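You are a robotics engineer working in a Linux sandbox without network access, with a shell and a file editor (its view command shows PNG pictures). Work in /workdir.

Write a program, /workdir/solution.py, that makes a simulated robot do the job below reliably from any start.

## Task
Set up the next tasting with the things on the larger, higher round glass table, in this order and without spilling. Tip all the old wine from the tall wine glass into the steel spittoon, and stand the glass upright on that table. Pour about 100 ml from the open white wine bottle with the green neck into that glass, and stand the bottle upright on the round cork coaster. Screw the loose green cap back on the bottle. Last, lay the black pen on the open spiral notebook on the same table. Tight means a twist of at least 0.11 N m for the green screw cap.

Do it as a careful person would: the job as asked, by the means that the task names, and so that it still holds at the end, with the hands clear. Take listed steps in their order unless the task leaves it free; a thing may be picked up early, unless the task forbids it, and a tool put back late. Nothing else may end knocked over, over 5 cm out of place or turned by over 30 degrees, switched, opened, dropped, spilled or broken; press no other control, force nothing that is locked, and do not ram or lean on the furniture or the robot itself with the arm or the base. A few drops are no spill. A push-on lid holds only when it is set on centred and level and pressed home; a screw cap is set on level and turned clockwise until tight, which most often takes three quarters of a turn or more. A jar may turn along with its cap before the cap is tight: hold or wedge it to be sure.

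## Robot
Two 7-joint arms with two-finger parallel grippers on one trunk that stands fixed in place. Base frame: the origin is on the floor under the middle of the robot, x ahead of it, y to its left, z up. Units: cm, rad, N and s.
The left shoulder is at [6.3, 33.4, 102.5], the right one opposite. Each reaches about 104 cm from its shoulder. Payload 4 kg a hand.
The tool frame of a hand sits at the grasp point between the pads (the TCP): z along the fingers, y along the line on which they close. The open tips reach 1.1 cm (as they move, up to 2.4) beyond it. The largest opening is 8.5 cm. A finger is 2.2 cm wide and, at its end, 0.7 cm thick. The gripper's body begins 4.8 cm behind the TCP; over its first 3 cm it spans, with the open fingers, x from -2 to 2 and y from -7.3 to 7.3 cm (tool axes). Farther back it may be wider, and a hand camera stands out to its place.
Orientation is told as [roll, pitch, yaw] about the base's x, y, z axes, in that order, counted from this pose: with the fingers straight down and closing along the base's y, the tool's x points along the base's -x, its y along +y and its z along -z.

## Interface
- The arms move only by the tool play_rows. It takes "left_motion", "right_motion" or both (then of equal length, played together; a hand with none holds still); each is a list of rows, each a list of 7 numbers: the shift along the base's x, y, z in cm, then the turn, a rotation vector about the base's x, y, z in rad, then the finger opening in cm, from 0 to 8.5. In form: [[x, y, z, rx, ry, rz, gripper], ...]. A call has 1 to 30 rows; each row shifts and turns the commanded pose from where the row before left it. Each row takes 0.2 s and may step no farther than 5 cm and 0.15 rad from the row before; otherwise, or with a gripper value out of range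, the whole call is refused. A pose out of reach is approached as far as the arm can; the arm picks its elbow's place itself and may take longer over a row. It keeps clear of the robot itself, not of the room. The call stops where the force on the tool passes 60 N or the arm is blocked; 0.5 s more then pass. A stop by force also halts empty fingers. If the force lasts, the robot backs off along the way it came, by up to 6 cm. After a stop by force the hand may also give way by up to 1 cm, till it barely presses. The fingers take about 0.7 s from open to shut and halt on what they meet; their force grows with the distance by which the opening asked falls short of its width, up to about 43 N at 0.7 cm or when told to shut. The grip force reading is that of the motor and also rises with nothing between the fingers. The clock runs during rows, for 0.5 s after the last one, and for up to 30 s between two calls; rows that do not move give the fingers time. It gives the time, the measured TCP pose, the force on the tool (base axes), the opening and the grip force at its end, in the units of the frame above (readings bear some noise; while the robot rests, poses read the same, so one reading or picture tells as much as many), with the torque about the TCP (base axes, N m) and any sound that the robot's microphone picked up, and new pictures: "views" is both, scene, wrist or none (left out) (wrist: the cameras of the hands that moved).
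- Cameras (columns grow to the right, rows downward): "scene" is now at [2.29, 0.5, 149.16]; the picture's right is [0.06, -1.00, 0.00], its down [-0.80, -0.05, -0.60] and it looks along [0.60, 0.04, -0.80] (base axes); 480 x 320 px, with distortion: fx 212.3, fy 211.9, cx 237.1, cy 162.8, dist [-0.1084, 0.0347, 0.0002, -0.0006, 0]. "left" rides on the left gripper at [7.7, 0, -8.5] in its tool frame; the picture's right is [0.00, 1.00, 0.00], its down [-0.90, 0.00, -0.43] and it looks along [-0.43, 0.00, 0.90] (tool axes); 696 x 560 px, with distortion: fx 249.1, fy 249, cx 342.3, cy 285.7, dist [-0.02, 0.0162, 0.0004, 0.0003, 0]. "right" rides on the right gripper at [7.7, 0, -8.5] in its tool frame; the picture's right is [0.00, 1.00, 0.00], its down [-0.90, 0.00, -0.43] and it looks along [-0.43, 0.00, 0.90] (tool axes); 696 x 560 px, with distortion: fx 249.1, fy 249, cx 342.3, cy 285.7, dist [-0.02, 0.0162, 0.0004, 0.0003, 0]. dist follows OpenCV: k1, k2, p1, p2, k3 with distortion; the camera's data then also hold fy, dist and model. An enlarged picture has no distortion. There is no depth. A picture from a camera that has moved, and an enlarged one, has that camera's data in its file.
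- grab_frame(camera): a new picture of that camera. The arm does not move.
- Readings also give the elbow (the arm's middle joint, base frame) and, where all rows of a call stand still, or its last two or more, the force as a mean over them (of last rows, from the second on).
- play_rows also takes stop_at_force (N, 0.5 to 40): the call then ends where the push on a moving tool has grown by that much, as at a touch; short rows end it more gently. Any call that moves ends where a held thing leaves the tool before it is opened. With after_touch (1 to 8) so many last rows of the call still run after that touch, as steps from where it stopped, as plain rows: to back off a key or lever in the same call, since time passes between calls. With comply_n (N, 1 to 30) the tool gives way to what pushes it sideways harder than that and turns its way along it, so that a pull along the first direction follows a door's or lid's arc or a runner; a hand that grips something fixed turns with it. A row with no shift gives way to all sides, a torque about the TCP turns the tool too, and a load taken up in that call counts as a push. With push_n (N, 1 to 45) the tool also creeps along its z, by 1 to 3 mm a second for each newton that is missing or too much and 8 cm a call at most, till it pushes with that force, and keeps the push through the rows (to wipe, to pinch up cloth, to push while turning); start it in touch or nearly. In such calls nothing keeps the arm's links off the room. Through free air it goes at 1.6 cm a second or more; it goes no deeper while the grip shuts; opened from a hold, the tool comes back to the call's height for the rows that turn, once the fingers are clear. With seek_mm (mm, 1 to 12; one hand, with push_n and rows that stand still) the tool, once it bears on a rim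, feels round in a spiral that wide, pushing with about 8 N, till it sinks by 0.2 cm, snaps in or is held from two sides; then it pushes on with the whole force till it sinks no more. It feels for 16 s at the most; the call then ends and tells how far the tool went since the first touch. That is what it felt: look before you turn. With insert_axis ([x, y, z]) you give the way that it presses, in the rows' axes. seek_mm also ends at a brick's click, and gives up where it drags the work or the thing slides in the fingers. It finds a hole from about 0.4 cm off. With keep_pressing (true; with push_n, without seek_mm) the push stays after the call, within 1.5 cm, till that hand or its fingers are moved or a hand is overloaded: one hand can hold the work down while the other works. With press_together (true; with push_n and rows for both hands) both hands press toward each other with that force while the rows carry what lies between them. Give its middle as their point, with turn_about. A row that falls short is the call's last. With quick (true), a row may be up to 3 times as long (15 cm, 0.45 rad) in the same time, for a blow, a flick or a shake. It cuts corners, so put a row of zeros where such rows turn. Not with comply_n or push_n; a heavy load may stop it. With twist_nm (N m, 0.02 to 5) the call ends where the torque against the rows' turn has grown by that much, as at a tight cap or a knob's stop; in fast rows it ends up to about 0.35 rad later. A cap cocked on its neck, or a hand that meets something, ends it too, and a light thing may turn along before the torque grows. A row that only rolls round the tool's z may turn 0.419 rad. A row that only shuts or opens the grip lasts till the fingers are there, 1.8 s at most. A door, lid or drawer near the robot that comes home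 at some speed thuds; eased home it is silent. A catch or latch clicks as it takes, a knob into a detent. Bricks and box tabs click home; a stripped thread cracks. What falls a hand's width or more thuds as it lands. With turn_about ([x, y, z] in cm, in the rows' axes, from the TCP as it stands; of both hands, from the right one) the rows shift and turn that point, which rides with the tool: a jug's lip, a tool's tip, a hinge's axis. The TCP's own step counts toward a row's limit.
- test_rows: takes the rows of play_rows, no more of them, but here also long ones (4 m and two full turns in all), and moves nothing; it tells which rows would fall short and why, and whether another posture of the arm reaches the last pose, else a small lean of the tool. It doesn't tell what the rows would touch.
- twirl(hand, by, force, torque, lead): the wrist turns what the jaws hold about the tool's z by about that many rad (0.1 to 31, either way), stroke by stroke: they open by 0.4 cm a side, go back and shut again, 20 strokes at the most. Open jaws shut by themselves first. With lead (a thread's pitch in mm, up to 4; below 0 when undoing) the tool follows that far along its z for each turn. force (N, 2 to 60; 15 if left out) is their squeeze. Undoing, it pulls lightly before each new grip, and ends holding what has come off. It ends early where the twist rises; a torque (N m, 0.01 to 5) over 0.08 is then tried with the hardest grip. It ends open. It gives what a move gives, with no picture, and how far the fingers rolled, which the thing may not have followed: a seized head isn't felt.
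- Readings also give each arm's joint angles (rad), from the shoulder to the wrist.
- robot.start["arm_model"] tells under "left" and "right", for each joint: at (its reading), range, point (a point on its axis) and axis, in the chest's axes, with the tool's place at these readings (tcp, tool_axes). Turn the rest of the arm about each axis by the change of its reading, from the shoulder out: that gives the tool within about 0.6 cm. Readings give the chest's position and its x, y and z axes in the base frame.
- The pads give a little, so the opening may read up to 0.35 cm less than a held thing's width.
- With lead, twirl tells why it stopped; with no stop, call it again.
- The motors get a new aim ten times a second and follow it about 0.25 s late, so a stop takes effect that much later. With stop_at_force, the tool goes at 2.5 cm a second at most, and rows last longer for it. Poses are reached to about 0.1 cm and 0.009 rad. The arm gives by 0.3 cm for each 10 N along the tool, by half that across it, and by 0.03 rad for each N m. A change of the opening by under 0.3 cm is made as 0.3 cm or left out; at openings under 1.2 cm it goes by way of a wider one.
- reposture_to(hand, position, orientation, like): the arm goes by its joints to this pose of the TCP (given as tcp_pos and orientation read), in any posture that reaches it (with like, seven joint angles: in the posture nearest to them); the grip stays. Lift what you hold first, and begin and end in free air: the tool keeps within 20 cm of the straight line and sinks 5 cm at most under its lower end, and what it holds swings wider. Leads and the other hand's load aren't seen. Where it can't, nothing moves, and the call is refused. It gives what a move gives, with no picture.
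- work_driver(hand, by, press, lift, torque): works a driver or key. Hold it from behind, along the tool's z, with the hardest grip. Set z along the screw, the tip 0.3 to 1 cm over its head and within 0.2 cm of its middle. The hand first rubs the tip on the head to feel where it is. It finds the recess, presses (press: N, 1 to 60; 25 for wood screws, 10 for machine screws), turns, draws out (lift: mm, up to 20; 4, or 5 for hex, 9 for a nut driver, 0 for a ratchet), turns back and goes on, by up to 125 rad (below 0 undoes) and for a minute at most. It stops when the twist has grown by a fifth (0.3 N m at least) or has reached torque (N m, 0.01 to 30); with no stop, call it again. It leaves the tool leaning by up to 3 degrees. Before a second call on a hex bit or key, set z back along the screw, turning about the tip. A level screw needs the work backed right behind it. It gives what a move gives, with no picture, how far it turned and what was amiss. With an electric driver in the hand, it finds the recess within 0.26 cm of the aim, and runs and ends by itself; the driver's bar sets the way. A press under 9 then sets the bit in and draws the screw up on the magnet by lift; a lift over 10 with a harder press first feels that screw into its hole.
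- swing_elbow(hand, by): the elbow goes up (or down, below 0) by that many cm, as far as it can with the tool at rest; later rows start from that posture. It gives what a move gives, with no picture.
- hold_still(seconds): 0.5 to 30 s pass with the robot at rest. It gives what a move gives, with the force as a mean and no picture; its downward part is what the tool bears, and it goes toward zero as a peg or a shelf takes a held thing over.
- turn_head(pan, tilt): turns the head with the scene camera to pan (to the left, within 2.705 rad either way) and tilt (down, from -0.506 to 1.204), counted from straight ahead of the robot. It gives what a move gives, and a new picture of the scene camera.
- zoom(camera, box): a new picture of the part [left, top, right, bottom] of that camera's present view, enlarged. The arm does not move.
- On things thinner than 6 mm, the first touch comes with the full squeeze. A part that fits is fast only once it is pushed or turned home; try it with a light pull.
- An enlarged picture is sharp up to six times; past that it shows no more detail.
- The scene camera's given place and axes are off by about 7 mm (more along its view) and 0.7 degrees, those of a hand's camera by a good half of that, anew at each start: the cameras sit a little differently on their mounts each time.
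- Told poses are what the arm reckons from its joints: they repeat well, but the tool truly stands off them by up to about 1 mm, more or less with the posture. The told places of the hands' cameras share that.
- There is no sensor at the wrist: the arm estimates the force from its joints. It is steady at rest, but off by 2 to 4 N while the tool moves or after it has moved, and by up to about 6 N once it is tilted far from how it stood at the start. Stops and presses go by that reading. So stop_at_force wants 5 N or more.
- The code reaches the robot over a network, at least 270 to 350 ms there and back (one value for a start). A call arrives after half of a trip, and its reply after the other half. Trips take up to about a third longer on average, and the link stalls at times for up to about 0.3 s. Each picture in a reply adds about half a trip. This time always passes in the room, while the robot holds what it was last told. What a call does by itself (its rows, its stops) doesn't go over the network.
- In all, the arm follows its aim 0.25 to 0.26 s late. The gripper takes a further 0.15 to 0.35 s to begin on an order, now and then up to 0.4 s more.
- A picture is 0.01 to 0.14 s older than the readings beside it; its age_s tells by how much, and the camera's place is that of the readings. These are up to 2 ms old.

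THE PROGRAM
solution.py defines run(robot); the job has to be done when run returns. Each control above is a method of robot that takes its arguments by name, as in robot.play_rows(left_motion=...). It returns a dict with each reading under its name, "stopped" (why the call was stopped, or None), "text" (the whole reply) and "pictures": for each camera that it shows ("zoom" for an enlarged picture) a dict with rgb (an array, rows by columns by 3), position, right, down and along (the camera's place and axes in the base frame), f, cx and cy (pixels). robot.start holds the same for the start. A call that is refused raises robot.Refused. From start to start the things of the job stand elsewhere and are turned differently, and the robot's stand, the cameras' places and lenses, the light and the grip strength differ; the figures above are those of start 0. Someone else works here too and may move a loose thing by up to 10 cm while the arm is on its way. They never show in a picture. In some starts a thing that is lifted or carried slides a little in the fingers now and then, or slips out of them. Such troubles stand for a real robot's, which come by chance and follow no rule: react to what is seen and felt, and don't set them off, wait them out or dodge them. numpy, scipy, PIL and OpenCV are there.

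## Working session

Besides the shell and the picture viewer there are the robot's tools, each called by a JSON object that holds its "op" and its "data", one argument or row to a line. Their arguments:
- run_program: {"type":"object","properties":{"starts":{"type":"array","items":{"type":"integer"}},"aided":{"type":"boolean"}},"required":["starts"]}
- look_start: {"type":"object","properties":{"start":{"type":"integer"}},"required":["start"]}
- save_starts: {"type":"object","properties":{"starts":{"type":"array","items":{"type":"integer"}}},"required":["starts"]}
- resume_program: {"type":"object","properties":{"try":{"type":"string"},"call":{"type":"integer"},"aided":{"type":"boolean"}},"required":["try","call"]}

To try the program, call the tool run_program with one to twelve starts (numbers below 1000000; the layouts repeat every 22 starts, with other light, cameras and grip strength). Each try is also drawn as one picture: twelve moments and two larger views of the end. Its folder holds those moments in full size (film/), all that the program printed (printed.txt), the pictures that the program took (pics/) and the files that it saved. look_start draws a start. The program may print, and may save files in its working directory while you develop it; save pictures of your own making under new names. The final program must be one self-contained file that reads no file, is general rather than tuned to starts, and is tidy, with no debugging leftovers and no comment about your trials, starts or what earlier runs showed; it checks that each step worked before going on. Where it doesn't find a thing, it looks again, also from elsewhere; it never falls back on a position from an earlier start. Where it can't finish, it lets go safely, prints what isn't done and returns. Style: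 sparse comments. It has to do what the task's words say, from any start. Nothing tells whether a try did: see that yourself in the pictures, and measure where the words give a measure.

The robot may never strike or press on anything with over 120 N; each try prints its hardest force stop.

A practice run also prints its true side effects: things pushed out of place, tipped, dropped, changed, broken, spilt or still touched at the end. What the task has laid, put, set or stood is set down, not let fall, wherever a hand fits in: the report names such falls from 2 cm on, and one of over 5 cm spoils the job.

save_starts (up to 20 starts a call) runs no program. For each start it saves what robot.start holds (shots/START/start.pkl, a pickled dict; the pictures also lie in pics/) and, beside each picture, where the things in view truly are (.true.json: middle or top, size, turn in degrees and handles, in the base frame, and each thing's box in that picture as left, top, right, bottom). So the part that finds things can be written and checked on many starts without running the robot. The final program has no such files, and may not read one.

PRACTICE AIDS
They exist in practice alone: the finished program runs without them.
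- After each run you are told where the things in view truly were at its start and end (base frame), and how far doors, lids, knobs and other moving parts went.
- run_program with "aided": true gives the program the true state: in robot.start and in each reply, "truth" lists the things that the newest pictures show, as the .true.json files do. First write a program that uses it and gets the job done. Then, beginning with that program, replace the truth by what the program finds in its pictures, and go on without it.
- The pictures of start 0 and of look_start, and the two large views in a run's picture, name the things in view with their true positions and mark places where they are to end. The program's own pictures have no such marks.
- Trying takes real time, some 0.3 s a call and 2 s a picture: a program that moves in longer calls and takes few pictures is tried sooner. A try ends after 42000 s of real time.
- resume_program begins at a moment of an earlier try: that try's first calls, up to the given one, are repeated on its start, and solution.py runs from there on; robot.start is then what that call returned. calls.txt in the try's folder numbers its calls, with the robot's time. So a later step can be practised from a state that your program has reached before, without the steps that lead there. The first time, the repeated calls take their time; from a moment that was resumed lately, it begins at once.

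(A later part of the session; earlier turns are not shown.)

View /workdir/dev/v/m0.png

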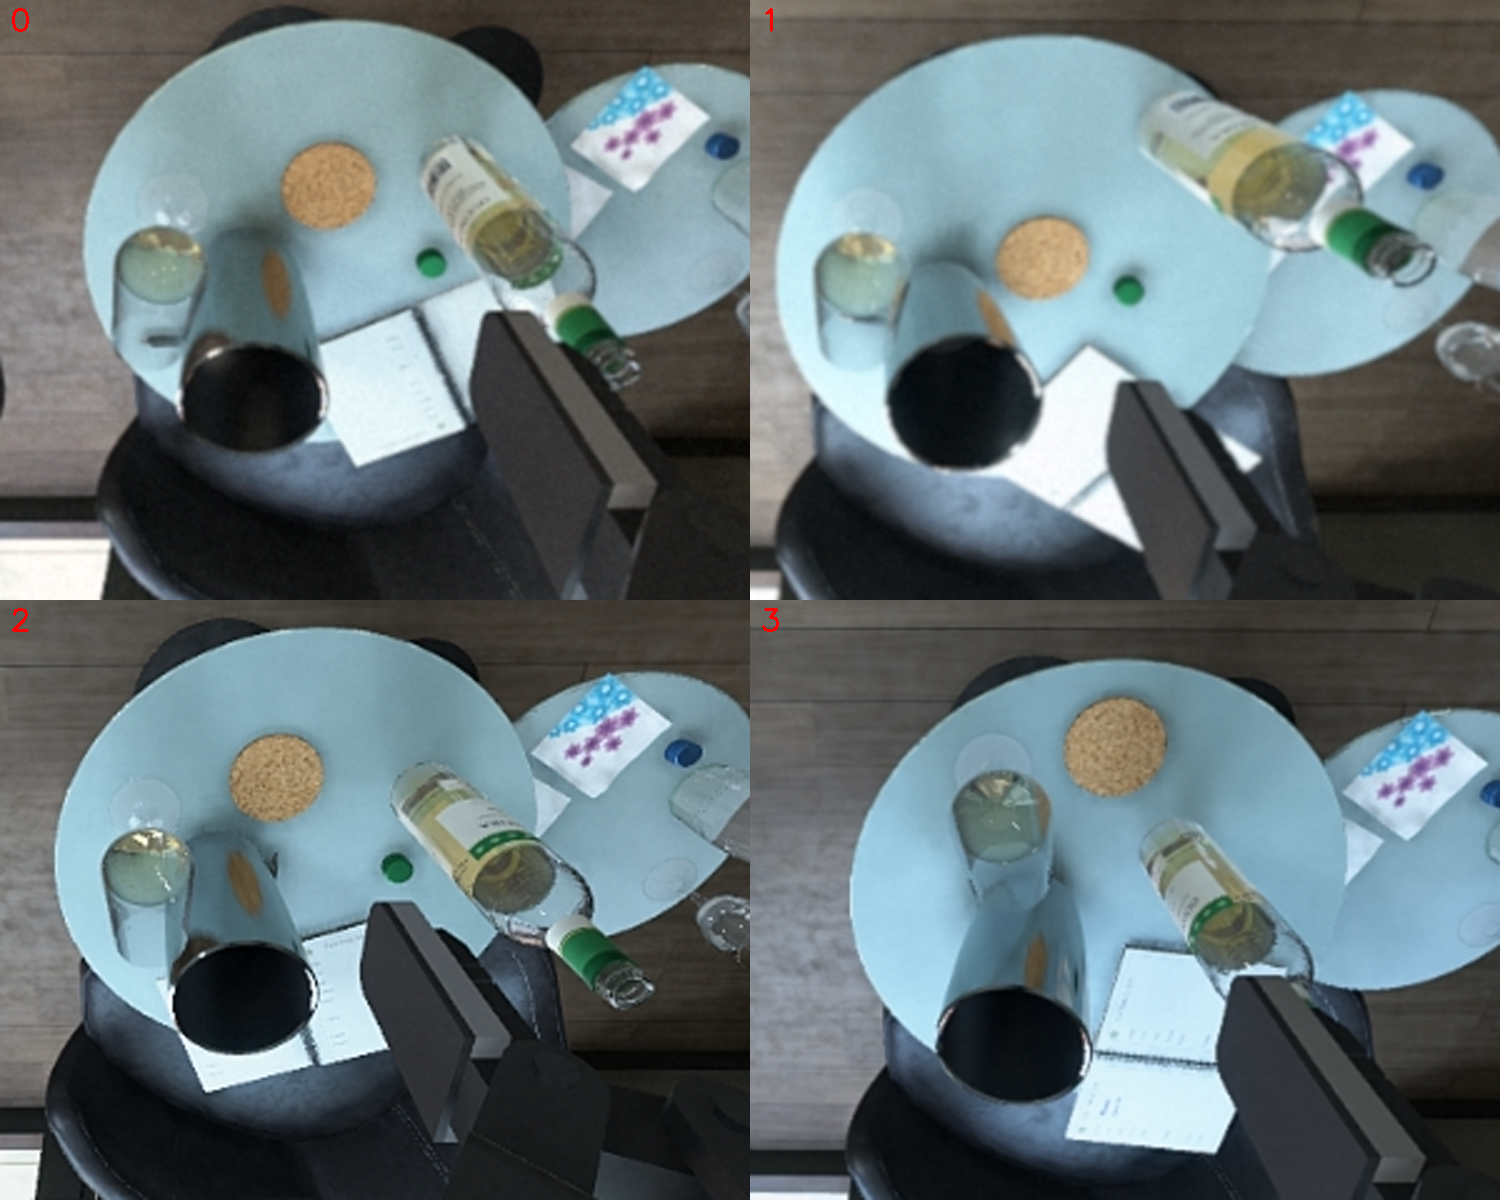

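View /workdir/dev/v/m1.png

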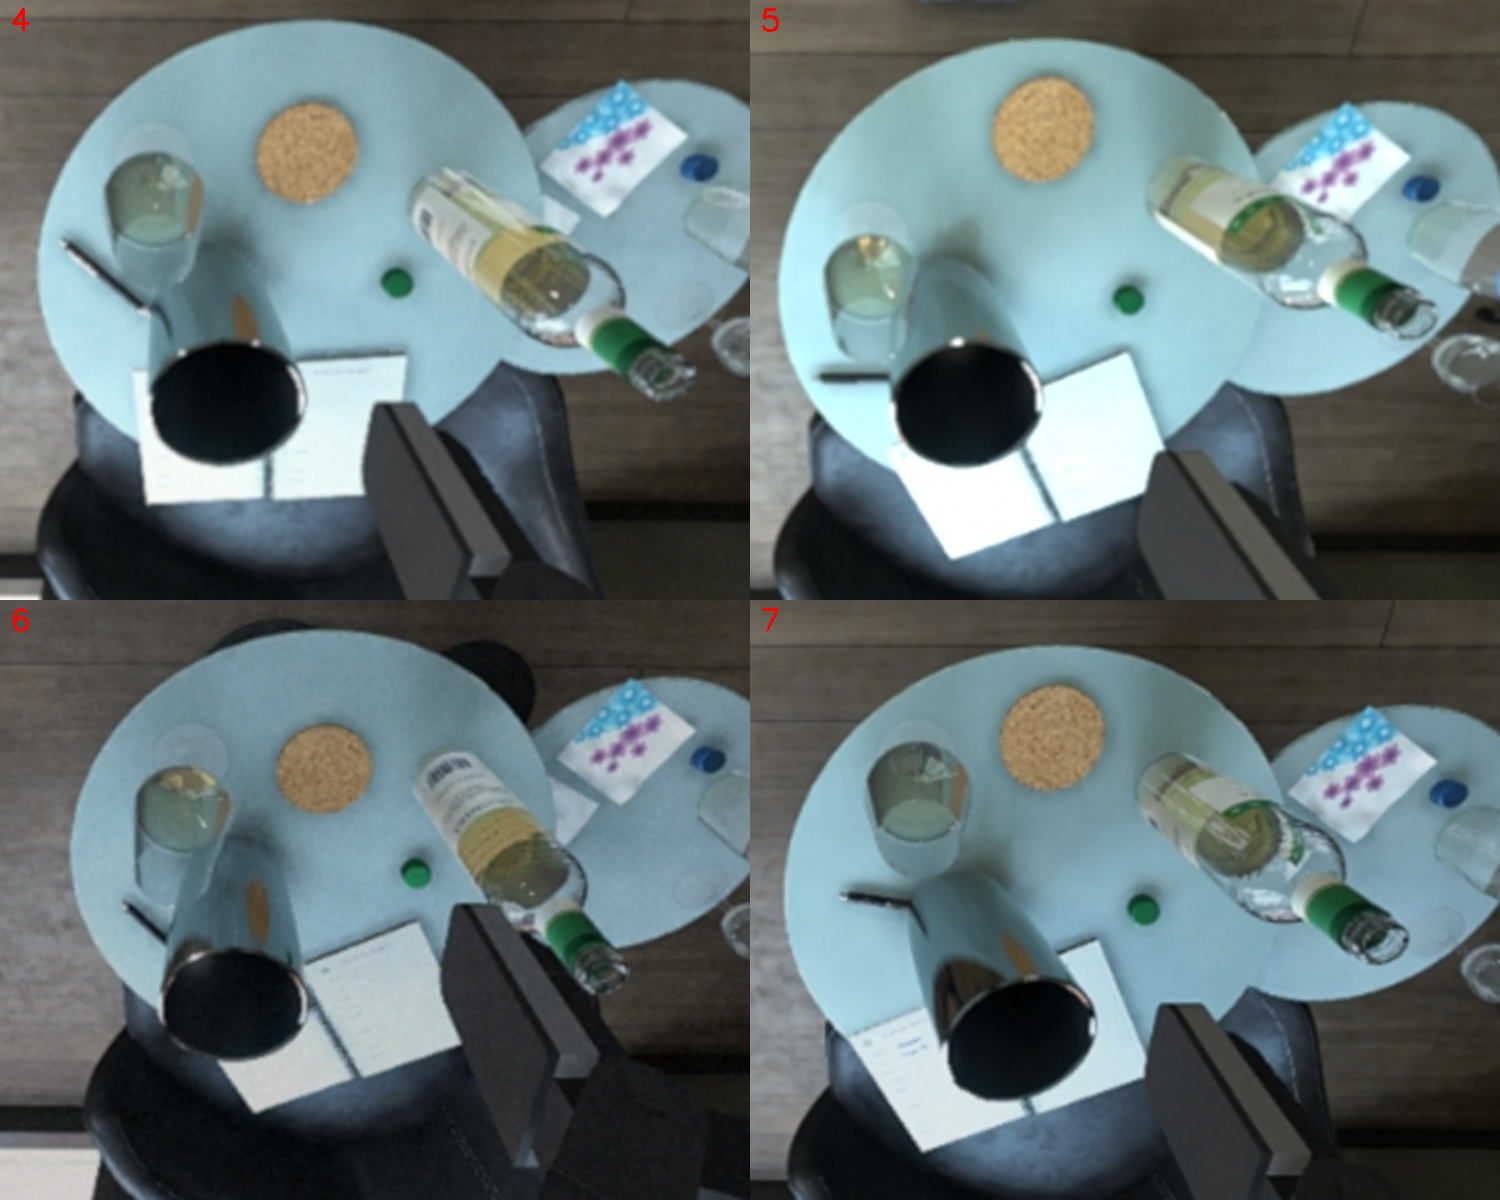

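View /workdir/dev/v/m2.png

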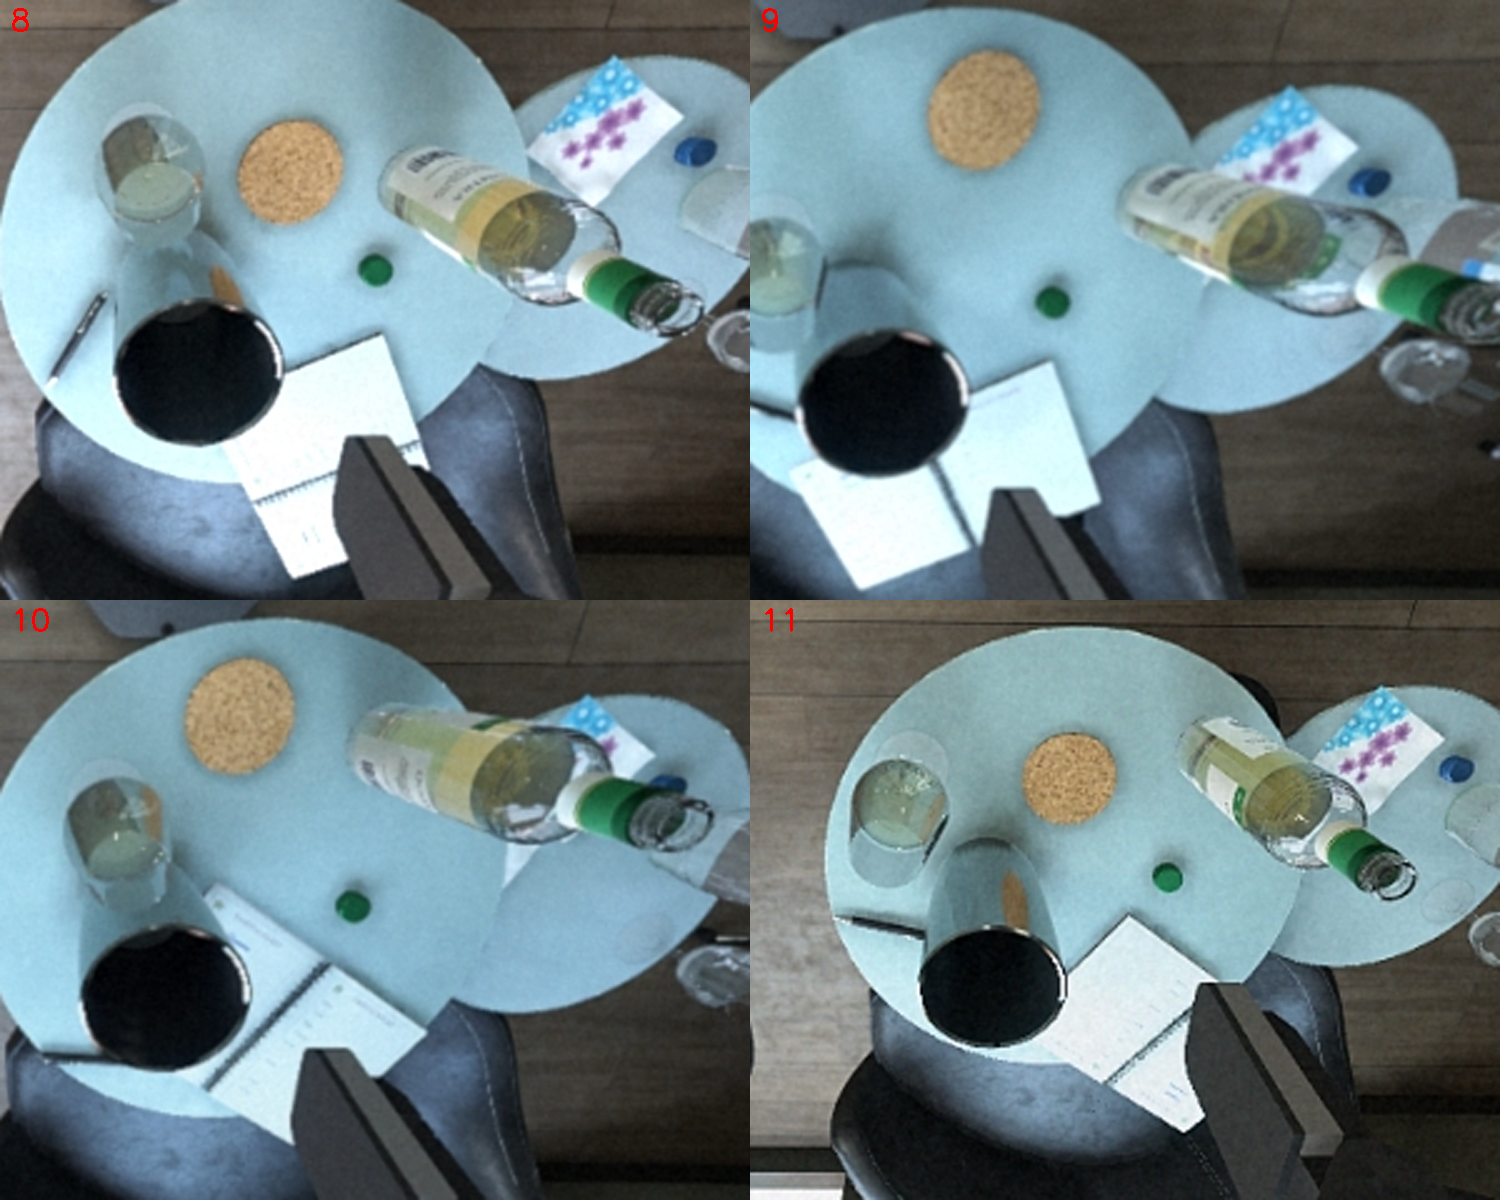

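{"op": "save_starts", "data": {
  "starts": [12,13,14,15,16,17,18,19,20,21,22,23,24,25,26,27,28,29,30,31]
}}

```text
shots/12: start.pkl, pics/000_scene.true.json, pics/000_right.true.json, pics/000_left.true.json
shots/13: start.pkl, pics/000_scene.true.json, pics/000_right.true.json, pics/000_left.true.json
shots/14: start.pkl, pics/000_scene.true.json, pics/000_right.true.json, pics/000_left.true.json
shots/15: start.pkl, pics/000_scene.true.json, pics/000_right.true.json, pics/000_left.true.json
shots/16: start.pkl, pics/000_scene.true.json, pics/000_right.true.json, pics/000_left.true.json
shots/17: start.pkl, pics/000_scene.true.json, pics/000_right.true.json, pics/000_left.true.json
shots/18: start.pkl, pics/000_scene.true.json, pics/000_right.true.json, pics/000_left.true.json
shots/19: start.pkl, pics/000_scene.true.json, pics/000_right.true.json, pics/000_left.true.json
shots/20: start.pkl, pics/000_scene.true.json, pics/000_right.true.json, pics/000_left.true.json
shots/21: start.pkl, pics/000_scene.true.json, pics/000_right.true.json, pics/000_left.true.json
shots/22: start.pkl, pics/000_scene.true.json, pics/000_right.true.json, pics/000_left.true.json
shots/23: start.pkl, pics/000_scene.true.json, pics/000_right.true.json, pics/000_left.true.json
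shots/24: start.pkl, pics/000_scene.true.json, pics/000_right.true.json, pics/000_left.true.json
shots/25: start.pkl, pics/000_scene.true.json, pics/000_right.true.json, pics/000_left.true.json
shots/26: start.pkl, pics/000_scene.true.json, pics/000_right.true.json, pics/000_left.true.json
shots/27: start.pkl, pics/000_scene.true.json, pics/000_right.true.json, pics/000_left.true.json
shots/28: start.pkl, pics/000_scene.true.json, pics/000_right.true.json, pics/000_left.true.json
shots/29: start.pkl, pics/000_scene.true.json, pics/000_right.true.json, pics/000_left.true.json
shots/30: start.pkl, pics/000_scene.true.json, pics/000_right.true.json, pics/000_left.true.json
shots/31: start.pkl, pics/000_scene.true.json, pics/000_right.true.json, pics/000_left.true.json
```

View /workdir/runs/002_start1/pics/000_left.png

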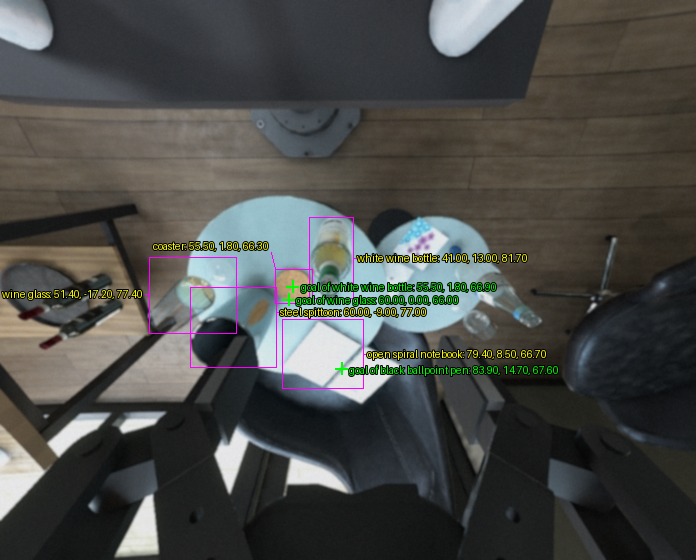

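```bash
cd /workdir; cat > dev/layouts.py <<'E'
import json,pickle,sys
import numpy as np
def truth(s):
    th={}
    for c in ['scene','left','right']:
        for t in json.load(open(f'/workdir/shots/{s}/pics/000_{c}.true.json'))['things']:
            th.setdefault(t['name'],t)
    return th
if __name__=='__main__':
  for s in range(32):
    th=truth(s)
    T=np.array(th['high glass table']['top'][:2])
    o=f'{s:2d} T={T} '
    for n,k in (('wine glass','gl'),('steel spittoon','sp'),('white wine bottle','bo'),('coaster','co'),('black ballpoint pen','pen'),('open spiral notebook','nb')):
        if n in th:
            t=th[n]; c=np.array(t['centre'][:2])-T
            o+=f"{k}({c[0]:.1f},{c[1]:.1f}"+(f" y{t['yaw']:.0f}" if k in('pen','nb') else '')+(f" t{t['tilt']}" if k=='sp' and t['tilt'] else '')+') '
        else: o+=k+'? '
    print(o, [n for n in th if n not in ('wine glass','steel spittoon','white wine bottle','coaster','black ballpoint pen','open spiral notebook','high glass table')])
E
python3 dev/layouts.py; python3 -c "
import cv2, numpy as np, json
ims=[]
for s in range(12,24):
    im=cv2.imread(f'shots/{s}/pics/000_right.png')
    th=json.load(open(f'shots/{s}/pics/000_right.true.json'))['things']
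    b=np.array([t['box'] for t in th if 'box' in t])
    cx=(b[:,0].min()+b[:,2].max())//2; cy=(b[:,1].min()+b[:,3].max())//2
    c=im[max(0,cy-120):cy+120,max(0,cx-150):cx+150]
    c=cv2.resize(c,(500,400),interpolation=cv2.INTER_CUBIC)
    cv2.putText(c,str(s),(10,30),0,1,(0,0,255),2)
    ims.append(c)
cv2.imwrite(f'dev/v/m0.png',np.vstack([np.hstack(ims[3*k:3*k+3]) for k in range(4)]))
"
```

```text
 0 T=[65. -5.] gl(-8.0,-17.0) sp(0.0,-9.0) bo(-12.3,12.4) co(-10.2,-0.5) pen? nb(17.9,8.2 y-63)  []
 1 T=[60.  0.] gl(-8.6,-17.2) sp(0.0,-9.0 t9) bo(-19.0,13.0) co(-4.5,1.8) pen? nb(19.4,8.5 y-126)  []
 2 T=[65.  5.] gl(-8.0,-17.0) sp(0.0,-9.0) bo(-10.1,13.0) co(-11.8,-3.1) pen(4.0,-2.9 y85) nb(17.5,9.9 y110)  []
 3 T=[65.  5.] gl(-16.5,-11.9) sp(-0.2,-9.3 t9) bo(-8.0,7.4) co(-19.0,0.0) pen(-2.6,-5.8 y91) nb(13.5,13.0 y172)  []
 4 T=[60. 10.] gl(-14.2,-14.8) sp(0.0,-9.0) bo(-10.0,14.8) co(-15.0,0.3) pen(-1.0,-19.6 y-44) nb(19.4,7.0 y95)  []
 5 T=[55.  0.] gl(-8.0,-17.0) sp(0.0,-9.0) bo(-13.0,15.0) co(-19.0,0.0) pen(9.3,-17.0 y0) nb(18.6,10.2 y117)  []
 6 T=[65. -5.] gl(-14.3,-13.4) sp(0.0,-9.0) bo(-12.4,13.4) co(-13.2,0.4) pen(8.5,-17.3 y131) nb(18.6,10.2 y117)  []
 7 T=[60.  5.] gl(-17.0,-12.9) sp(0.1,-6.6 t11) bo(-14.1,12.3) co(-19.0,0.0) pen(-1.4,-14.3 y-9) nb(15.7,4.5 y116)  []
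 8 T=[50.  0.] gl(-13.4,-12.6) sp(0.0,-9.0) bo(-9.9,14.0) co(-10.7,1.7) pen(7.5,-19.5 y-119) nb(18.3,7.9 y-153)  []
 9 T=[50.  5.] gl(-8.0,-17.0) sp(0.0,-9.0) bo(-11.0,19.5) co(-19.0,2.0) pen(12.5,-15.1 y-20) nb(18.6,10.2 y117)  []
10 T=[50.  0.] gl(-11.8,-14.1) sp(-1.1,-10.7) bo(-17.0,11.5) co(-19.2,-2.3) pen(18.4,-14.7 y-5) nb(18.4,10.6 y56)  []
11 T=[ 55. -10.] gl(-13.4,-17.0) sp(0.0,-9.0) bo(-15.6,14.0) co(-12.2,-0.4) pen(6.0,-20.0 y167) nb(17.2,7.8 y-127)  []
12 T=[60. -5.] gl(-13.6,-15.9) sp(0.0,-9.0) bo(-6.5,3.8) co(-18.2,5.4) pen(8.3,-14.3 y-44) nb(16.2,11.2 y157)  []
13 T=[50.  5.] gl(-13.0,-12.2) sp(-1.8,-11.7) bo(-9.6,16.7) co(-14.3,0.2) pen(11.7,-17.4 y61) nb(13.6,18.1 y89)  []
14 T=[65.  0.] gl(-13.0,-17.3) sp(0.0,-9.0) bo(-10.1,13.2) co(-13.9,-4.4) pen(6.0,-16.1 y-51) nb(17.4,3.6 y20)  []
15 T=[60. -5.] gl(-13.2,-14.2) sp(0.0,-9.0) bo(-11.9,14.1) co(-9.8,0.1) pen(13.1,-16.5 y164) nb(12.4,15.1 y113)  []
16 T=[55.  0.] gl(-12.1,-18.5) sp(0.0,-9.0) bo(-15.9,15.2) co(-13.5,1.0) pen(4.6,-17.8 y145) nb(18.5,6.2 y-116)  []
17 T=[60.  0.] gl(-12.6,-13.7) sp(-1.9,-10.1) bo(-16.6,15.4) co(-14.3,4.1) pen(8.1,-15.1 y-168) nb(15.2,2.4 y-88)  []
18 T=[ 55. -10.] gl(-8.5,-17.3) sp(-0.9,-8.8 t8) bo(-10.4,19.7) co(-12.5,-0.9) pen(8.6,-6.9 y-96) nb(15.2,6.9 y-66)  []
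19 T=[55. -5.] gl(-8.0,-17.1) sp(0.9,-10.5 t4) bo(-17.2,14.7) co(-1.8,-2.1) pen(12.1,-11.2 y-136) nb(14.8,14.7 y115)  []
20 T=[55.  0.] gl(12.4,-14.4) sp(0.0,-9.0) bo(-12.1,18.5) co(-18.5,-3.3) pen(-7.4,0.0 y155) nb(17.8,10.0 y-99)  []
21 T=[65. 10.] gl(-15.3,-16.3) sp(0.0,-9.0) bo(-12.1,12.5) co(-16.2,-1.2) pen(-5.1,-15.9 y24) nb(17.5,10.1 y-78)  []
22 T=[65. -5.] gl(-8.0,-17.0) sp(0.0,-9.0) bo(-12.3,12.4) co(-10.2,-0.5) pen? nb(17.9,8.2 y-63)  []
23 T=[60.  0.] gl(-8.3,-17.1) sp(0.1,-8.9 t9) bo(-19.0,13.0) co(-4.5,1.8) pen? nb(19.4,8.5 y-126)  []
24 T=[65.  5.] gl(-8.0,-17.0) sp(0.0,-9.0) bo(-10.1,13.0) co(-11.8,-3.1) pen(4.0,-2.9 y85) nb(17.5,9.9 y110)  []
25 T=[65.  5.] gl(-16.5,-11.9) sp(-0.1,-9.4 t9) bo(-8.0,7.4) co(-19.0,0.0) pen(-2.6,-5.8 y91) nb(13.5,13.0 y172)  []
26 T=[60. 10.] gl(-14.2,-14.8) sp(0.0,-9.0) bo(-10.0,14.8) co(-15.0,0.3) pen(-1.0,-19.6 y-44) nb(19.4,7.0 y95)  []
27 T=[55.  0.] gl(-8.0,-17.0) sp(0.0,-9.0) bo(-13.0,15.0) co(-19.0,0.0) pen(9.3,-17.0 y0) nb(18.6,10.2 y117)  []
28 T=[65. -5.] gl(-14.3,-13.4) sp(0.0,-9.0) bo(-12.4,13.4) co(-13.2,0.4) pen(8.4,-17.3 y129) nb(18.6,10.2 y117)  []
29 T=[60.  5.] gl(-17.0,-12.9) sp(0.3,-6.7 t11) bo(-14.1,12.3) co(-19.0,0.0) pen(-1.5,-14.2 y-12) nb(15.7,4.5 y116)  []
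30 T=[50.  0.] gl(-13.4,-12.6) sp(0.0,-9.0) bo(-9.9,14.0) co(-10.7,1.7) pen(7.5,-19.5 y-119) nb(18.3,7.9 y-153)  []
31 T=[50.  5.] gl(-8.0,-17.0) sp(0.0,-9.0) bo(-11.0,19.5) co(-19.0,2.0) pen(12.5,-15.1 y-20) nb(18.6,10.2 y117)  []
```

View /workdir/dev/v/m0.png

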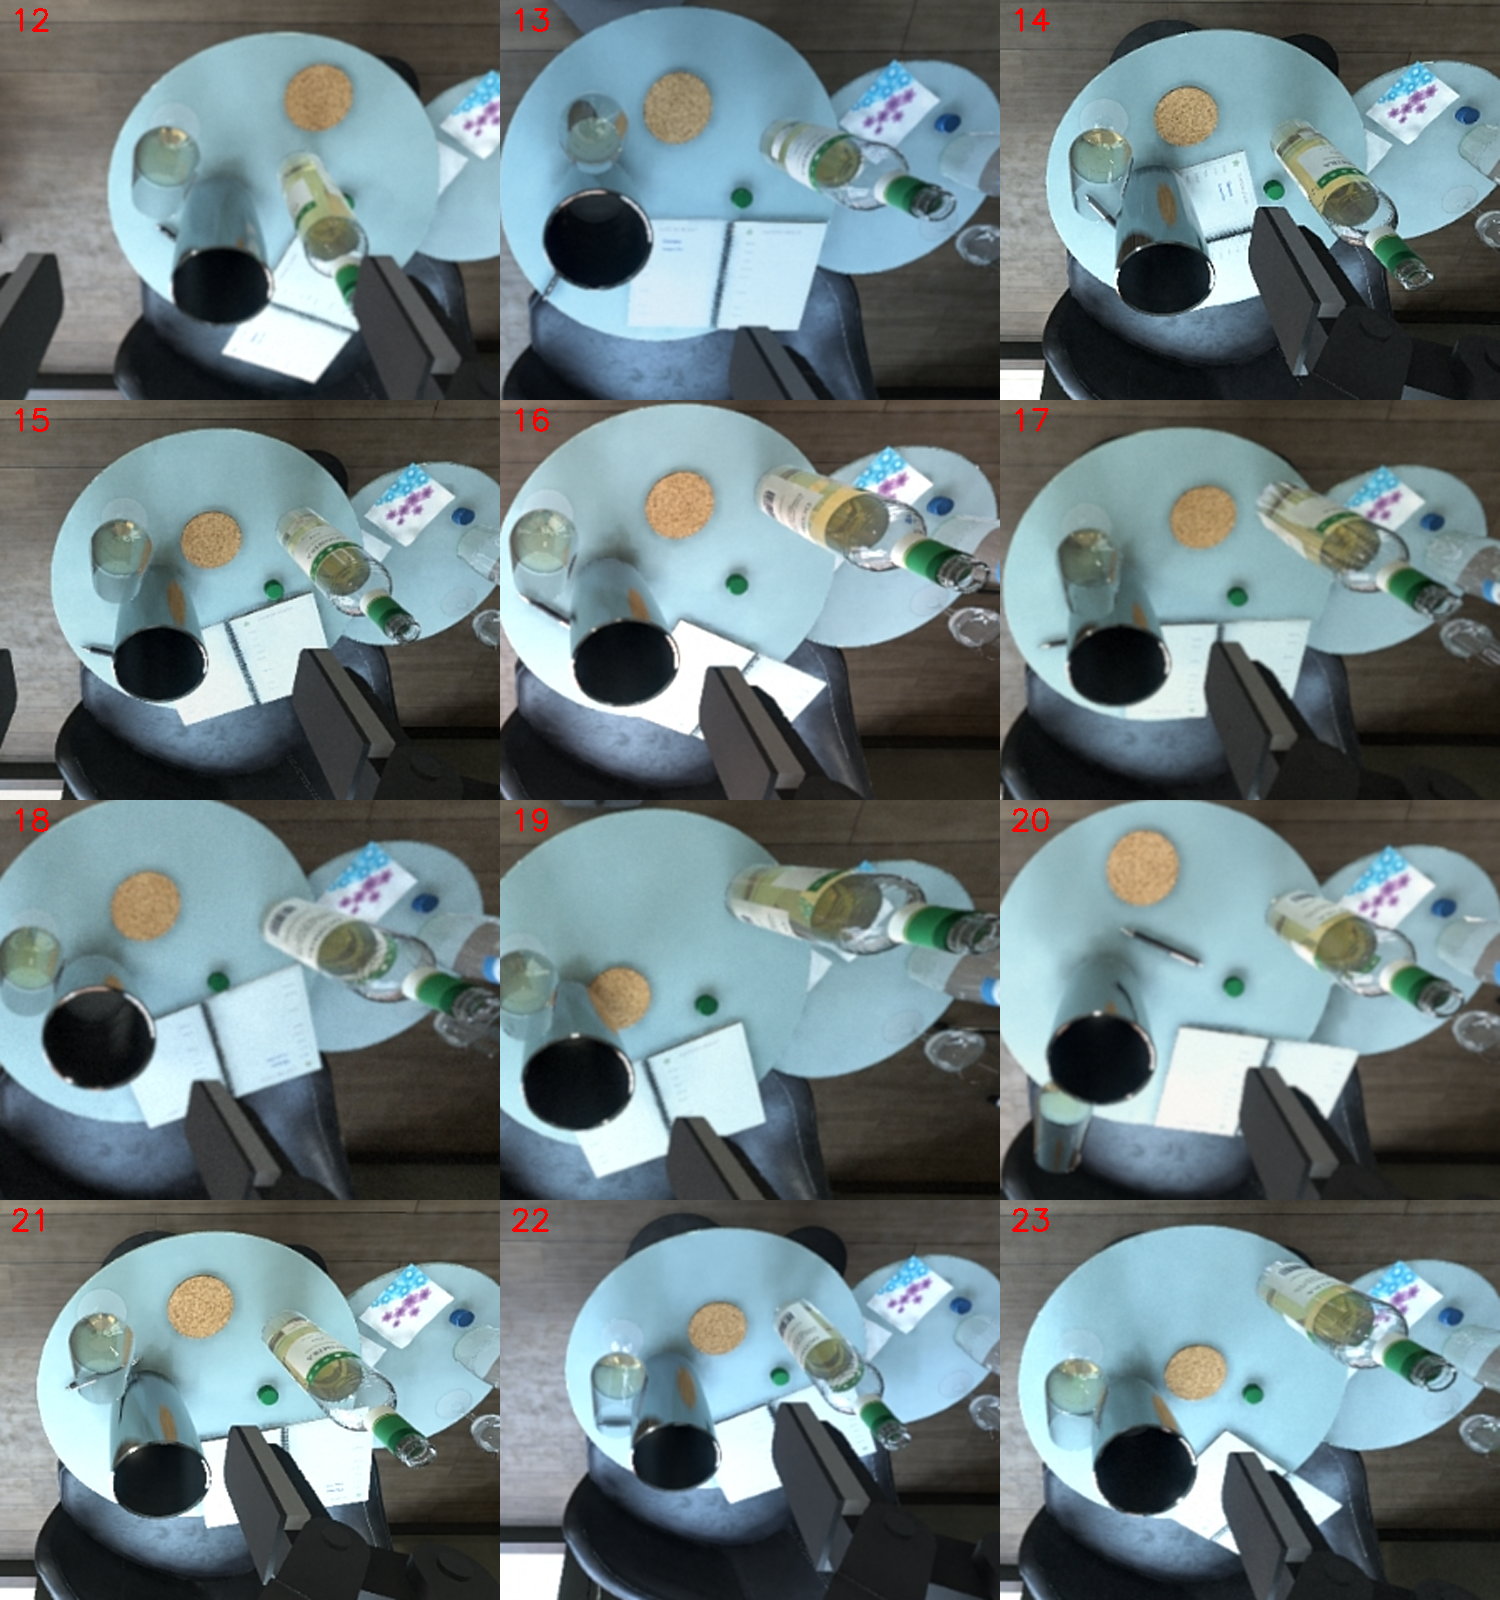

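```bash
cd /workdir; cat > dev/base0.py <<'E'
import numpy as np, cv2, pickle, os, time
from scipy.spatial.transform import Rotation as Rot
R0=np.diag([-1.,1.,-1.])
def unit(v): v=np.asarray(v,float); return v/np.linalg.norm(v)
def frame(z,x):
    z=unit(z); x=np.asarray(x,float); x=unit(x-z*(x@z)); return np.column_stack([x,np.cross(z,x),z])
def rpy(R): return Rot.from_matrix(R@R0.T).as_euler('xyz').tolist()
class B:
    def __init__(s,robot):
        s.r=robot; s.last=robot.start; s.grip={h:min(8.5,robot.start[h+'_finger_gap']) for h in('left','right')}; s.n=0
    def pose(s,h):
        return np.array(s.last[h+'_tcp_pos']), Rot.from_euler('xyz',s.last[h+'_orientation']).as_matrix()@R0
    def call(s,name,**k):
        o=getattr(s.r,name)(**k)
        if 'left_tcp_pos' in o: s.last=o
        if o.get('stopped'): print('STOP',name,o['stopped'])
        return o
    def rows(s,h,p,R=None,step=3.,turn=.12,g=None):
        p0,Ra=s.pose(h); R=Ra if R is None else R
        d=np.asarray(p,float)-p0; w=Rot.from_matrix(R@Ra.T).as_rotvec()
        n=max(1,int(np.ceil(max(np.linalg.norm(d)/step,np.linalg.norm(w)/turn))))
        if g is not None: s.grip[h]=g
        return [[*(d/n),*(w/n),s.grip[h]] for _ in range(n)]
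    def go(s,h,p,R=None,step=3.,turn=.12,g=None,**k):
        rows=s.rows(h,p,R,step,turn,g)
        for i in range(0,len(rows),30):
            o=s.call('play_rows',**{h+'_motion':[[float(x) for x in r] for r in rows[i:i+30]]},**k)
            if o.get('stopped'): break
        return o
    def setgrip(s,h,g,n=1):
        s.grip[h]=g
        return s.call('play_rows',**{h+'_motion':[[0,0,0,0,0,0,g]]*n})
    def show(s,h,tag=''):
        L=s.last; print(tag,h,L['time_s'],L[h+'_tcp_pos'],L[h+'_orientation'],'q',L[h+'_joint angles'],'el',L[h+'_elbow'],'F',L[h+'_contact_force'],'T',L[h+'_torque'],'gap',L[h+'_finger_gap'],L[h+'_grasp_force'])
E
cat > dev/e1.py <<'E'
def run(robot):
    print(os.getcwd(), os.listdir('.'), os.path.exists('/workdir/dev'))
    print([a for a in dir(robot) if not a.startswith('_')])
    b=B(robot)
    print(robot.start.get('truth'))
    b.go('left',[34,40,118]); b.show('left')
    b.go('right',[68,-8,115]); b.show('right')
    o=b.call('grab_frame',camera='right'); print(o.keys()); print(o['text']); print(o.get('truth'))
    o=b.call('zoom',camera='right',box=[200,40,490,330]); print({k:v for k,v in o['pictures']['zoom'].items() if k!='rgb'}, o['pictures']['zoom']['rgb'].shape); print(o['text'])
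    b.call('grab_frame',camera='scene')
    b.go('right',[45,-40,115]); b.show('right')
    R=frame([.6,.8,0],[0,0,1])
    o=b.call('test_rows',right_motion=[[float(x) for x in r] for r in b.rows('right',[45,-40,90],R,step=50,turn=1)]); print(o['text'])
    o=b.call('reposture_to',hand='right',position=[42,-42,90],orientation=rpy(R)); b.show('right'); print(o['text'])
    b.go('right',[42,-42,73],R); b.show('right')
    b.call('grab_frame',camera='right')
    b.call('zoom',camera='right',box=[230,50,460,330])
    b.call('grab_frame',camera='scene')
    b.call('grab_frame',camera='left')
    R=frame([.7,-.7,0],[0,0,1])
    o=b.call('reposture_to',hand='left',position=[32,28,100],orientation=rpy(R)); b.show('left'); print(o['text'])
    b.go('left',[32,28,80],R); b.show('left')
    b.call('grab_frame',camera='left')
    b.call('zoom',camera='left',box=[230,30,460,300])
    b.call('turn_head',pan=0.,tilt=1.0)
    b.call('zoom',camera='scene',box=[160,90,320,200])
    for i in range(4):
        o=b.call('hold_still',seconds=1); b.show('left')
E
cat dev/base0.py dev/e1.py > solution.py
```

```text
(no output)
```

{"op": "run_program", "data": {
  "starts": [0],
  "aided": true
}}

```text
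start 0: the program crashed; ended at 23 s after 14 calls; force stops 0; side effects: none; picture: runs/004_start0/film.png
truly, at the start (base frame, cm): wine glass middle [57.0, -22.0, 77.4], turned -90.0 degrees; steel spittoon middle [65.0, -14.0, 76.4], turned -90.0 degrees; high glass table top [65.0, -5.0, 66.0], turned -90.0 degrees; white wine bottle middle [52.7, 7.4, 81.7], turned 166.0 degrees; coaster middle [54.8, -5.5, 66.3], turned -167.0 degrees; open spiral notebook middle [82.9, 3.2, 66.6], turned -63.0 degrees
truly, at the end (base frame, cm): wine glass middle [57.0, -22.0, 77.4], turned -90.0 degrees; steel spittoon middle [65.0, -14.0, 76.4], turned -90.0 degrees; high glass table top [65.0, -5.0, 66.0], turned -90.0 degrees; white wine bottle middle [52.7, 7.4, 81.7], turned 166.0 degrees; coaster middle [54.8, -5.5, 66.3], turned -167.0 degrees; black ballpoint pen middle [74.8, -19.7, 66.6], turned 1.0 degrees; open spiral notebook middle [82.9, 3.2, 66.6], turned -63.0 degrees
, 'right': array([ 3.1e-03,  1.0e+00, -7.0e-04]), 'down': array([ 0.9008, -0.0025,  0.4341]), 'along': array([ 0.4341, -0.0019, -0.9008]), 'f': 480.1, 'cx': 342.8, 'cy': 476.0, 'age_s': 0.102} (562, 696, 3)
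1.93 times; it has an f, cx and cy of its own
 right 12.3 [44.96, -39.92, 114.99] [0.0, -0.003, -0.002] q [-0.852, 0.319, -0.983, 1.285, 0.265, 1.669, 3.06] el [13.7, -43.09, 142.59] F [-0.1, 0.7, 0.5] T [-0.07, 0.09, 0.11] gap 8.51 0.1
every row is in reach
 right 17.7 [41.97, -42.03, 89.96] [0.075, 1.569, -2.137] q [-1.784, 1.545, -1.045, 1.998, -0.319, 0.803, 2.272] el [-3.73, -73.9, 104.2] F [0.1, -0.5, 1.2] T [0.1, 0.03, 0.47] gap 8.51 0.1
time_s: 17.7
left_tcp_pos: [33.95, 40.03, 117.95]
left_orientation: [0.0, 0.0, 0.0]
left_contact_force: [1.7, -0.9, -1.2]
left_torque: [0.06, 0.19, 0.11]
left_finger_gap: 8.51
left_grasp_force: 0.0
left_joint angles: [1.225, -0.271, 1.108, 1.51, 0.246, 1.749, 3.054]
left_elbow: [3.18, 43.41, 143.2]
right_tcp_pos: [41.97, -42.03, 89.96]
right_orientation: [0.075, 1.569, -2.137]
right_contact_force: [0.1, -0.5, 1.2]
right_torque: [0.1, 0.03, 0.47]
right_finger_gap: 8.51
right_grasp_force: 0.1
right_joint angles: [-1.784, 1.545, -1.045, 1.998, -0.319, 0.803, 2.272]
right_elbow: [-3.73, -73.9, 104.2]
chest position: [-0.0, 0.02, 102.47]
chest axes: [[1.0, 0.0, 0.0], [0.0, 1.0, 0.0], [0.0, 0.0, 1.0]]
head pan, tilt: [0.063, 0.923]
 right 19.8 [42.06, -41.96, 72.95] [2.738, 1.571, 0.528] q [-1.742, 1.864, -0.848, 1.716, -0.14, 0.894, 2.424] el [-1.61, -72.69, 90.68] F [0.6, -0.9, 1.9] T [0.02, -0.05, 0.68] gap 8.51 0.0
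Traceback (most recent call last):
  File "solution.py", line 55, in run
    o=b.call('reposture_to',hand='left',position=[32,28,100],orientation=rpy(R)); b.show('left'); print(o['text'])
  File "solution.py", line 14, in call
    o=getattr(s.r,name)(**k)
Refused: it found no way there; nothing moved
```

```bash
cd /workdir/runs/004_start0; ls -R . | head -60; head -c 3500 printed.txt; cat calls.txt
```

```text
.:
calls.txt
film
film.png
pics
printed.txt
solution.py

./film:
00_0s.png
01_0s.png
02_6s.png
03_6s.png
04_8s.png
05_8s.png
06_18s.png
07_18s.png
08_21s.png
09_21s.png
10_23s.png
11_23s.png

./pics:
000_left.json
000_left.png
000_right.json
000_right.png
000_scene.json
000_scene.png
004_right.json
004_right.png
005_zoom.json
005_zoom.png
006_scene.json
006_scene.png
012_right.json
012_right.png
013_zoom.json
013_zoom.png
014_scene.json
014_scene.png
015_left.json
015_left.png
/workdir/runs/004_start0 ['.link', 'solution.py', 'printed.txt', 'pics'] True
['Refused', 'start']
[{'name': 'wine glass', 'centre': [57.0, -22.0, 77.4], 'size': [8.6, 8.4, 22.9], 'yaw': -90.0, 'tilt': 0, 'foot_top_z': [66.0, 88.9]}, {'name': 'steel spittoon', 'centre': [65.0, -14.0, 76.4], 'size': [12.7, 12.7, 20.8], 'yaw': -90.0, 'tilt': 0, 'foot_top_z': [66.0, 86.8]}, {'name': 'high glass table', 'top': [65.0, -5.0, 66.0], 'size': [38.3, 38.3], 'yaw': -90.0}, {'name': 'white wine bottle', 'centre': [52.7, 7.4, 81.7], 'size': [7.2, 7.2, 31.4], 'yaw': 166.0, 'tilt': 0, 'foot_top_z': [66.0, 97.4]}, {'name': 'coaster', 'centre': [54.8, -5.5, 66.3], 'size': [10.0, 10.0, 0.6], 'yaw': -167.0, 'tilt': 0, 'foot_top_z': [66.0, 66.6]}, {'name': 'open spiral notebook', 'centre': [82.9, 3.2, 66.6], 'size': [16.2, 21.2, 1.3], 'yaw': -63.0, 'tilt': 0, 'foot_top_z': [66.0, 67.3]}]
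 left 3.6 [33.97, 39.94, 117.95] [-0.003, 0.0, -0.002] q [1.23, -0.272, 1.112, 1.51, 0.244, 1.751, 3.054] el [3.18, 43.41, 143.2] F [1.4, -1.0, -0.3] T [-0.02, 0.22, 0.03] gap 8.51 0.1
 right 6.4 [59.15, -9.97, 115.71] [0.0, -0.003, -0.002] q [0.403, 0.798, -0.03, 0.284, 0.026, 2.056, 2.728] el [33.88, -21.71, 131.89] F [-2.7, 0.6, 1.0] T [-0.15, -0.39, -0.02] gap 8.51 0.0
dict_keys(['stopped', 'text', 'taken', 'truth', 'pictures'])
taken
[{'name': 'wine glass', 'centre': [57.0, -22.0, 77.4], 'size': [8.6, 8.4, 22.9], 'yaw': -90.0, 'tilt': 0, 'foot_top_z': [66.0, 88.9]}, {'name': 'steel spittoon', 'centre': [65.0, -14.0, 76.4], 'size': [12.7, 12.7, 20.8], 'yaw': -90.0, 'tilt': 0, 'foot_top_z': [66.0, 86.8]}, {'name': 'high glass table', 'top': [65.0, -5.0, 66.0], 'size': [38.3, 38.3], 'yaw': -90.0}, {'name': 'white wine bottle', 'centre': [52.7, 7.4, 81.7], 'size': [7.2, 7.2, 31.4], 'yaw': 166.0, 'tilt': 0, 'foot_top_z': [66.0, 97.4]}, {'name': 'coaster', 'centre': [54.8, -5.5, 66.3], 'size': [10.0, 10.0, 0.6], 'yaw': -167.0, 'tilt': 0, 'foot_top_z': [66.0, 66.6]}, {'name': 'open spiral notebook', 'centre': [82.9, 3.2, 66.6], 'size': [16.2, 21.2, 1.3], 'yaw': -63.0, 'tilt': 0, 'foot_top_z': [66.0, 67.3]}]
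{'position': array([ 51.46,  -9.87, 124.19]), 'right': array([ 3.1e-03,  1.0e+00, -7.0e-04]), 'down': array([ 0.9008, -0.0025,  0.4341]), 'along': array([ 0.4341, -0.0019, -0.9008]), 'f': 480.1, 'cx': 342.8, 'cy': 476.0, 'age_s': 0.102} (562, 696, 3)
1.93 times; it has an f, cx and cy of its own
 right 12.3 [44.96, -39.92, 114.99] [0.0, -0.003, -0.002] q [-0.852, 0.319, -0.983, 1.285, 0.265, 1.669, 3.06] el [13.7, -43.09, 142.59] F [-0.1, 0.7, 0.5] T [-0.07, 0.09, 0.11] gap 8.51 0.1
every row is in reach
 right 17.7 [41.97, -42.03, 89.96] [0.075, 1.569, -2.137] q [-1.784, 1.545, -1.045, 1.998, -0.319, 0.803, 2.272] el [-3.73, -73.9, 104.2] F [0.1, -0.5, 1.2] T [0.1, 0.03, 0.47] gap 8.51 0.1
time_s: 17.7
left_tcp_pos: [33.95, 40.03, 117.95]
left_orientation: [0.0, 0.0, 0.0]
left_contact_force: [1.7, -0.9, -1.2]
left_torque: [0.06, 0.19, 0.11]
left_finger_gap: 8.51
left_grasp_force: 0.0
left_joint angles: [1.225, -0.271, 1.108, 1.51, 0.246, 1.749, 3.054]
left_elbow: [3.18, 43.41, 143.2]
right_tcp_pos: [41.97, -42.03, 89.96]
right_orientation: [0.075, 1.569, -2.137]
right_contact_force: [0.1, -0.5, 1.2]
right_torque: [0.1, 0.03, 0.47]
right_finger_gap: 8.51
right_grasp_forc1 3.6 s play_rows
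2 6.4 s play_rows
3 6.8 s grab_frame
4 7.4 s zoom
5 8.0 s grab_frame
6 12.3 s play_rows
7 12.8 s test_rows
8 17.7 s reposture_to
9 19.8 s play_rows
10 20.3 s grab_frame
11 20.9 s zoom
12 21.5 s grab_frame
13 22.1 s grab_frame
```

View /workdir/runs/004_start0/film.png

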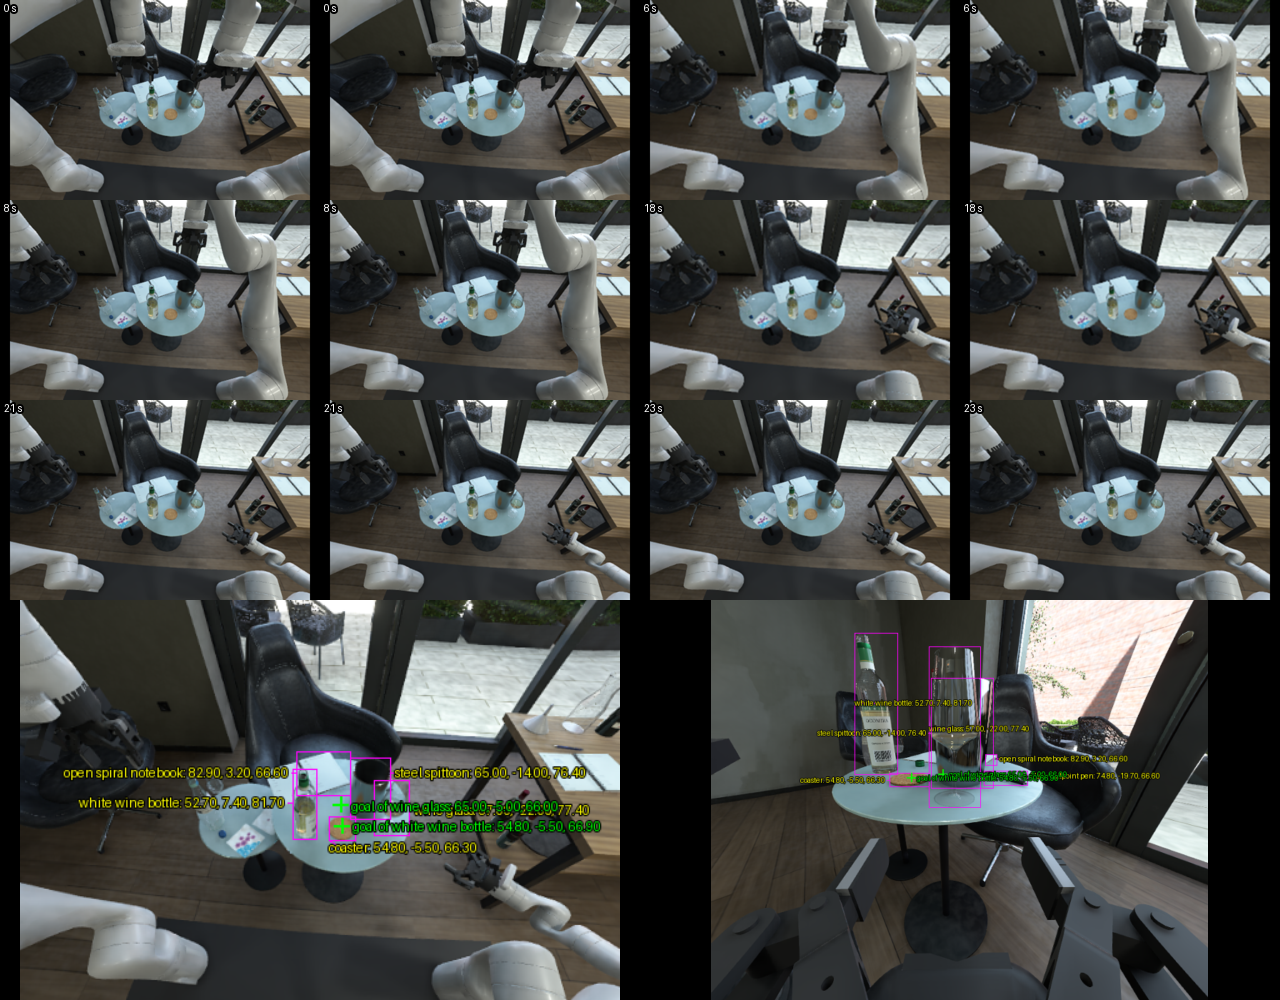

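```bash
cd /workdir/runs/004_start0/pics; python3 -c "
import cv2,numpy as np
ims=[cv2.imread(f) for f in ['004_right.png','005_zoom.png','012_right.png','013_zoom.png']]
print([i.shape for i in ims])
def pad(i):
    o=np.zeros((700,700,3),np.uint8); o[:i.shape[0],:i.shape[1]]=i[:700,:700]; return o
ims=[pad(i) for i in ims]
cv2.imwrite('/workdir/dev/v/a.png',np.vstack([np.hstack(ims[:2])[:570],np.hstack(ims[2:])[:570]]))
"; cat 013_zoom.json
```

```text
[(560, 696, 3), (562, 696, 3), (560, 696, 3), (562, 696, 3)]
{"position": [37.08, -48.69, 80.75], "right": [0.8004, -0.5995, 0.0011], "down": [-0.2579, -0.346, -0.9021], "along": [0.5412, 0.7217, -0.4315], "f": 497.0, "cx": 342.6, "cy": 473.1, "age_s": 0.096}
```

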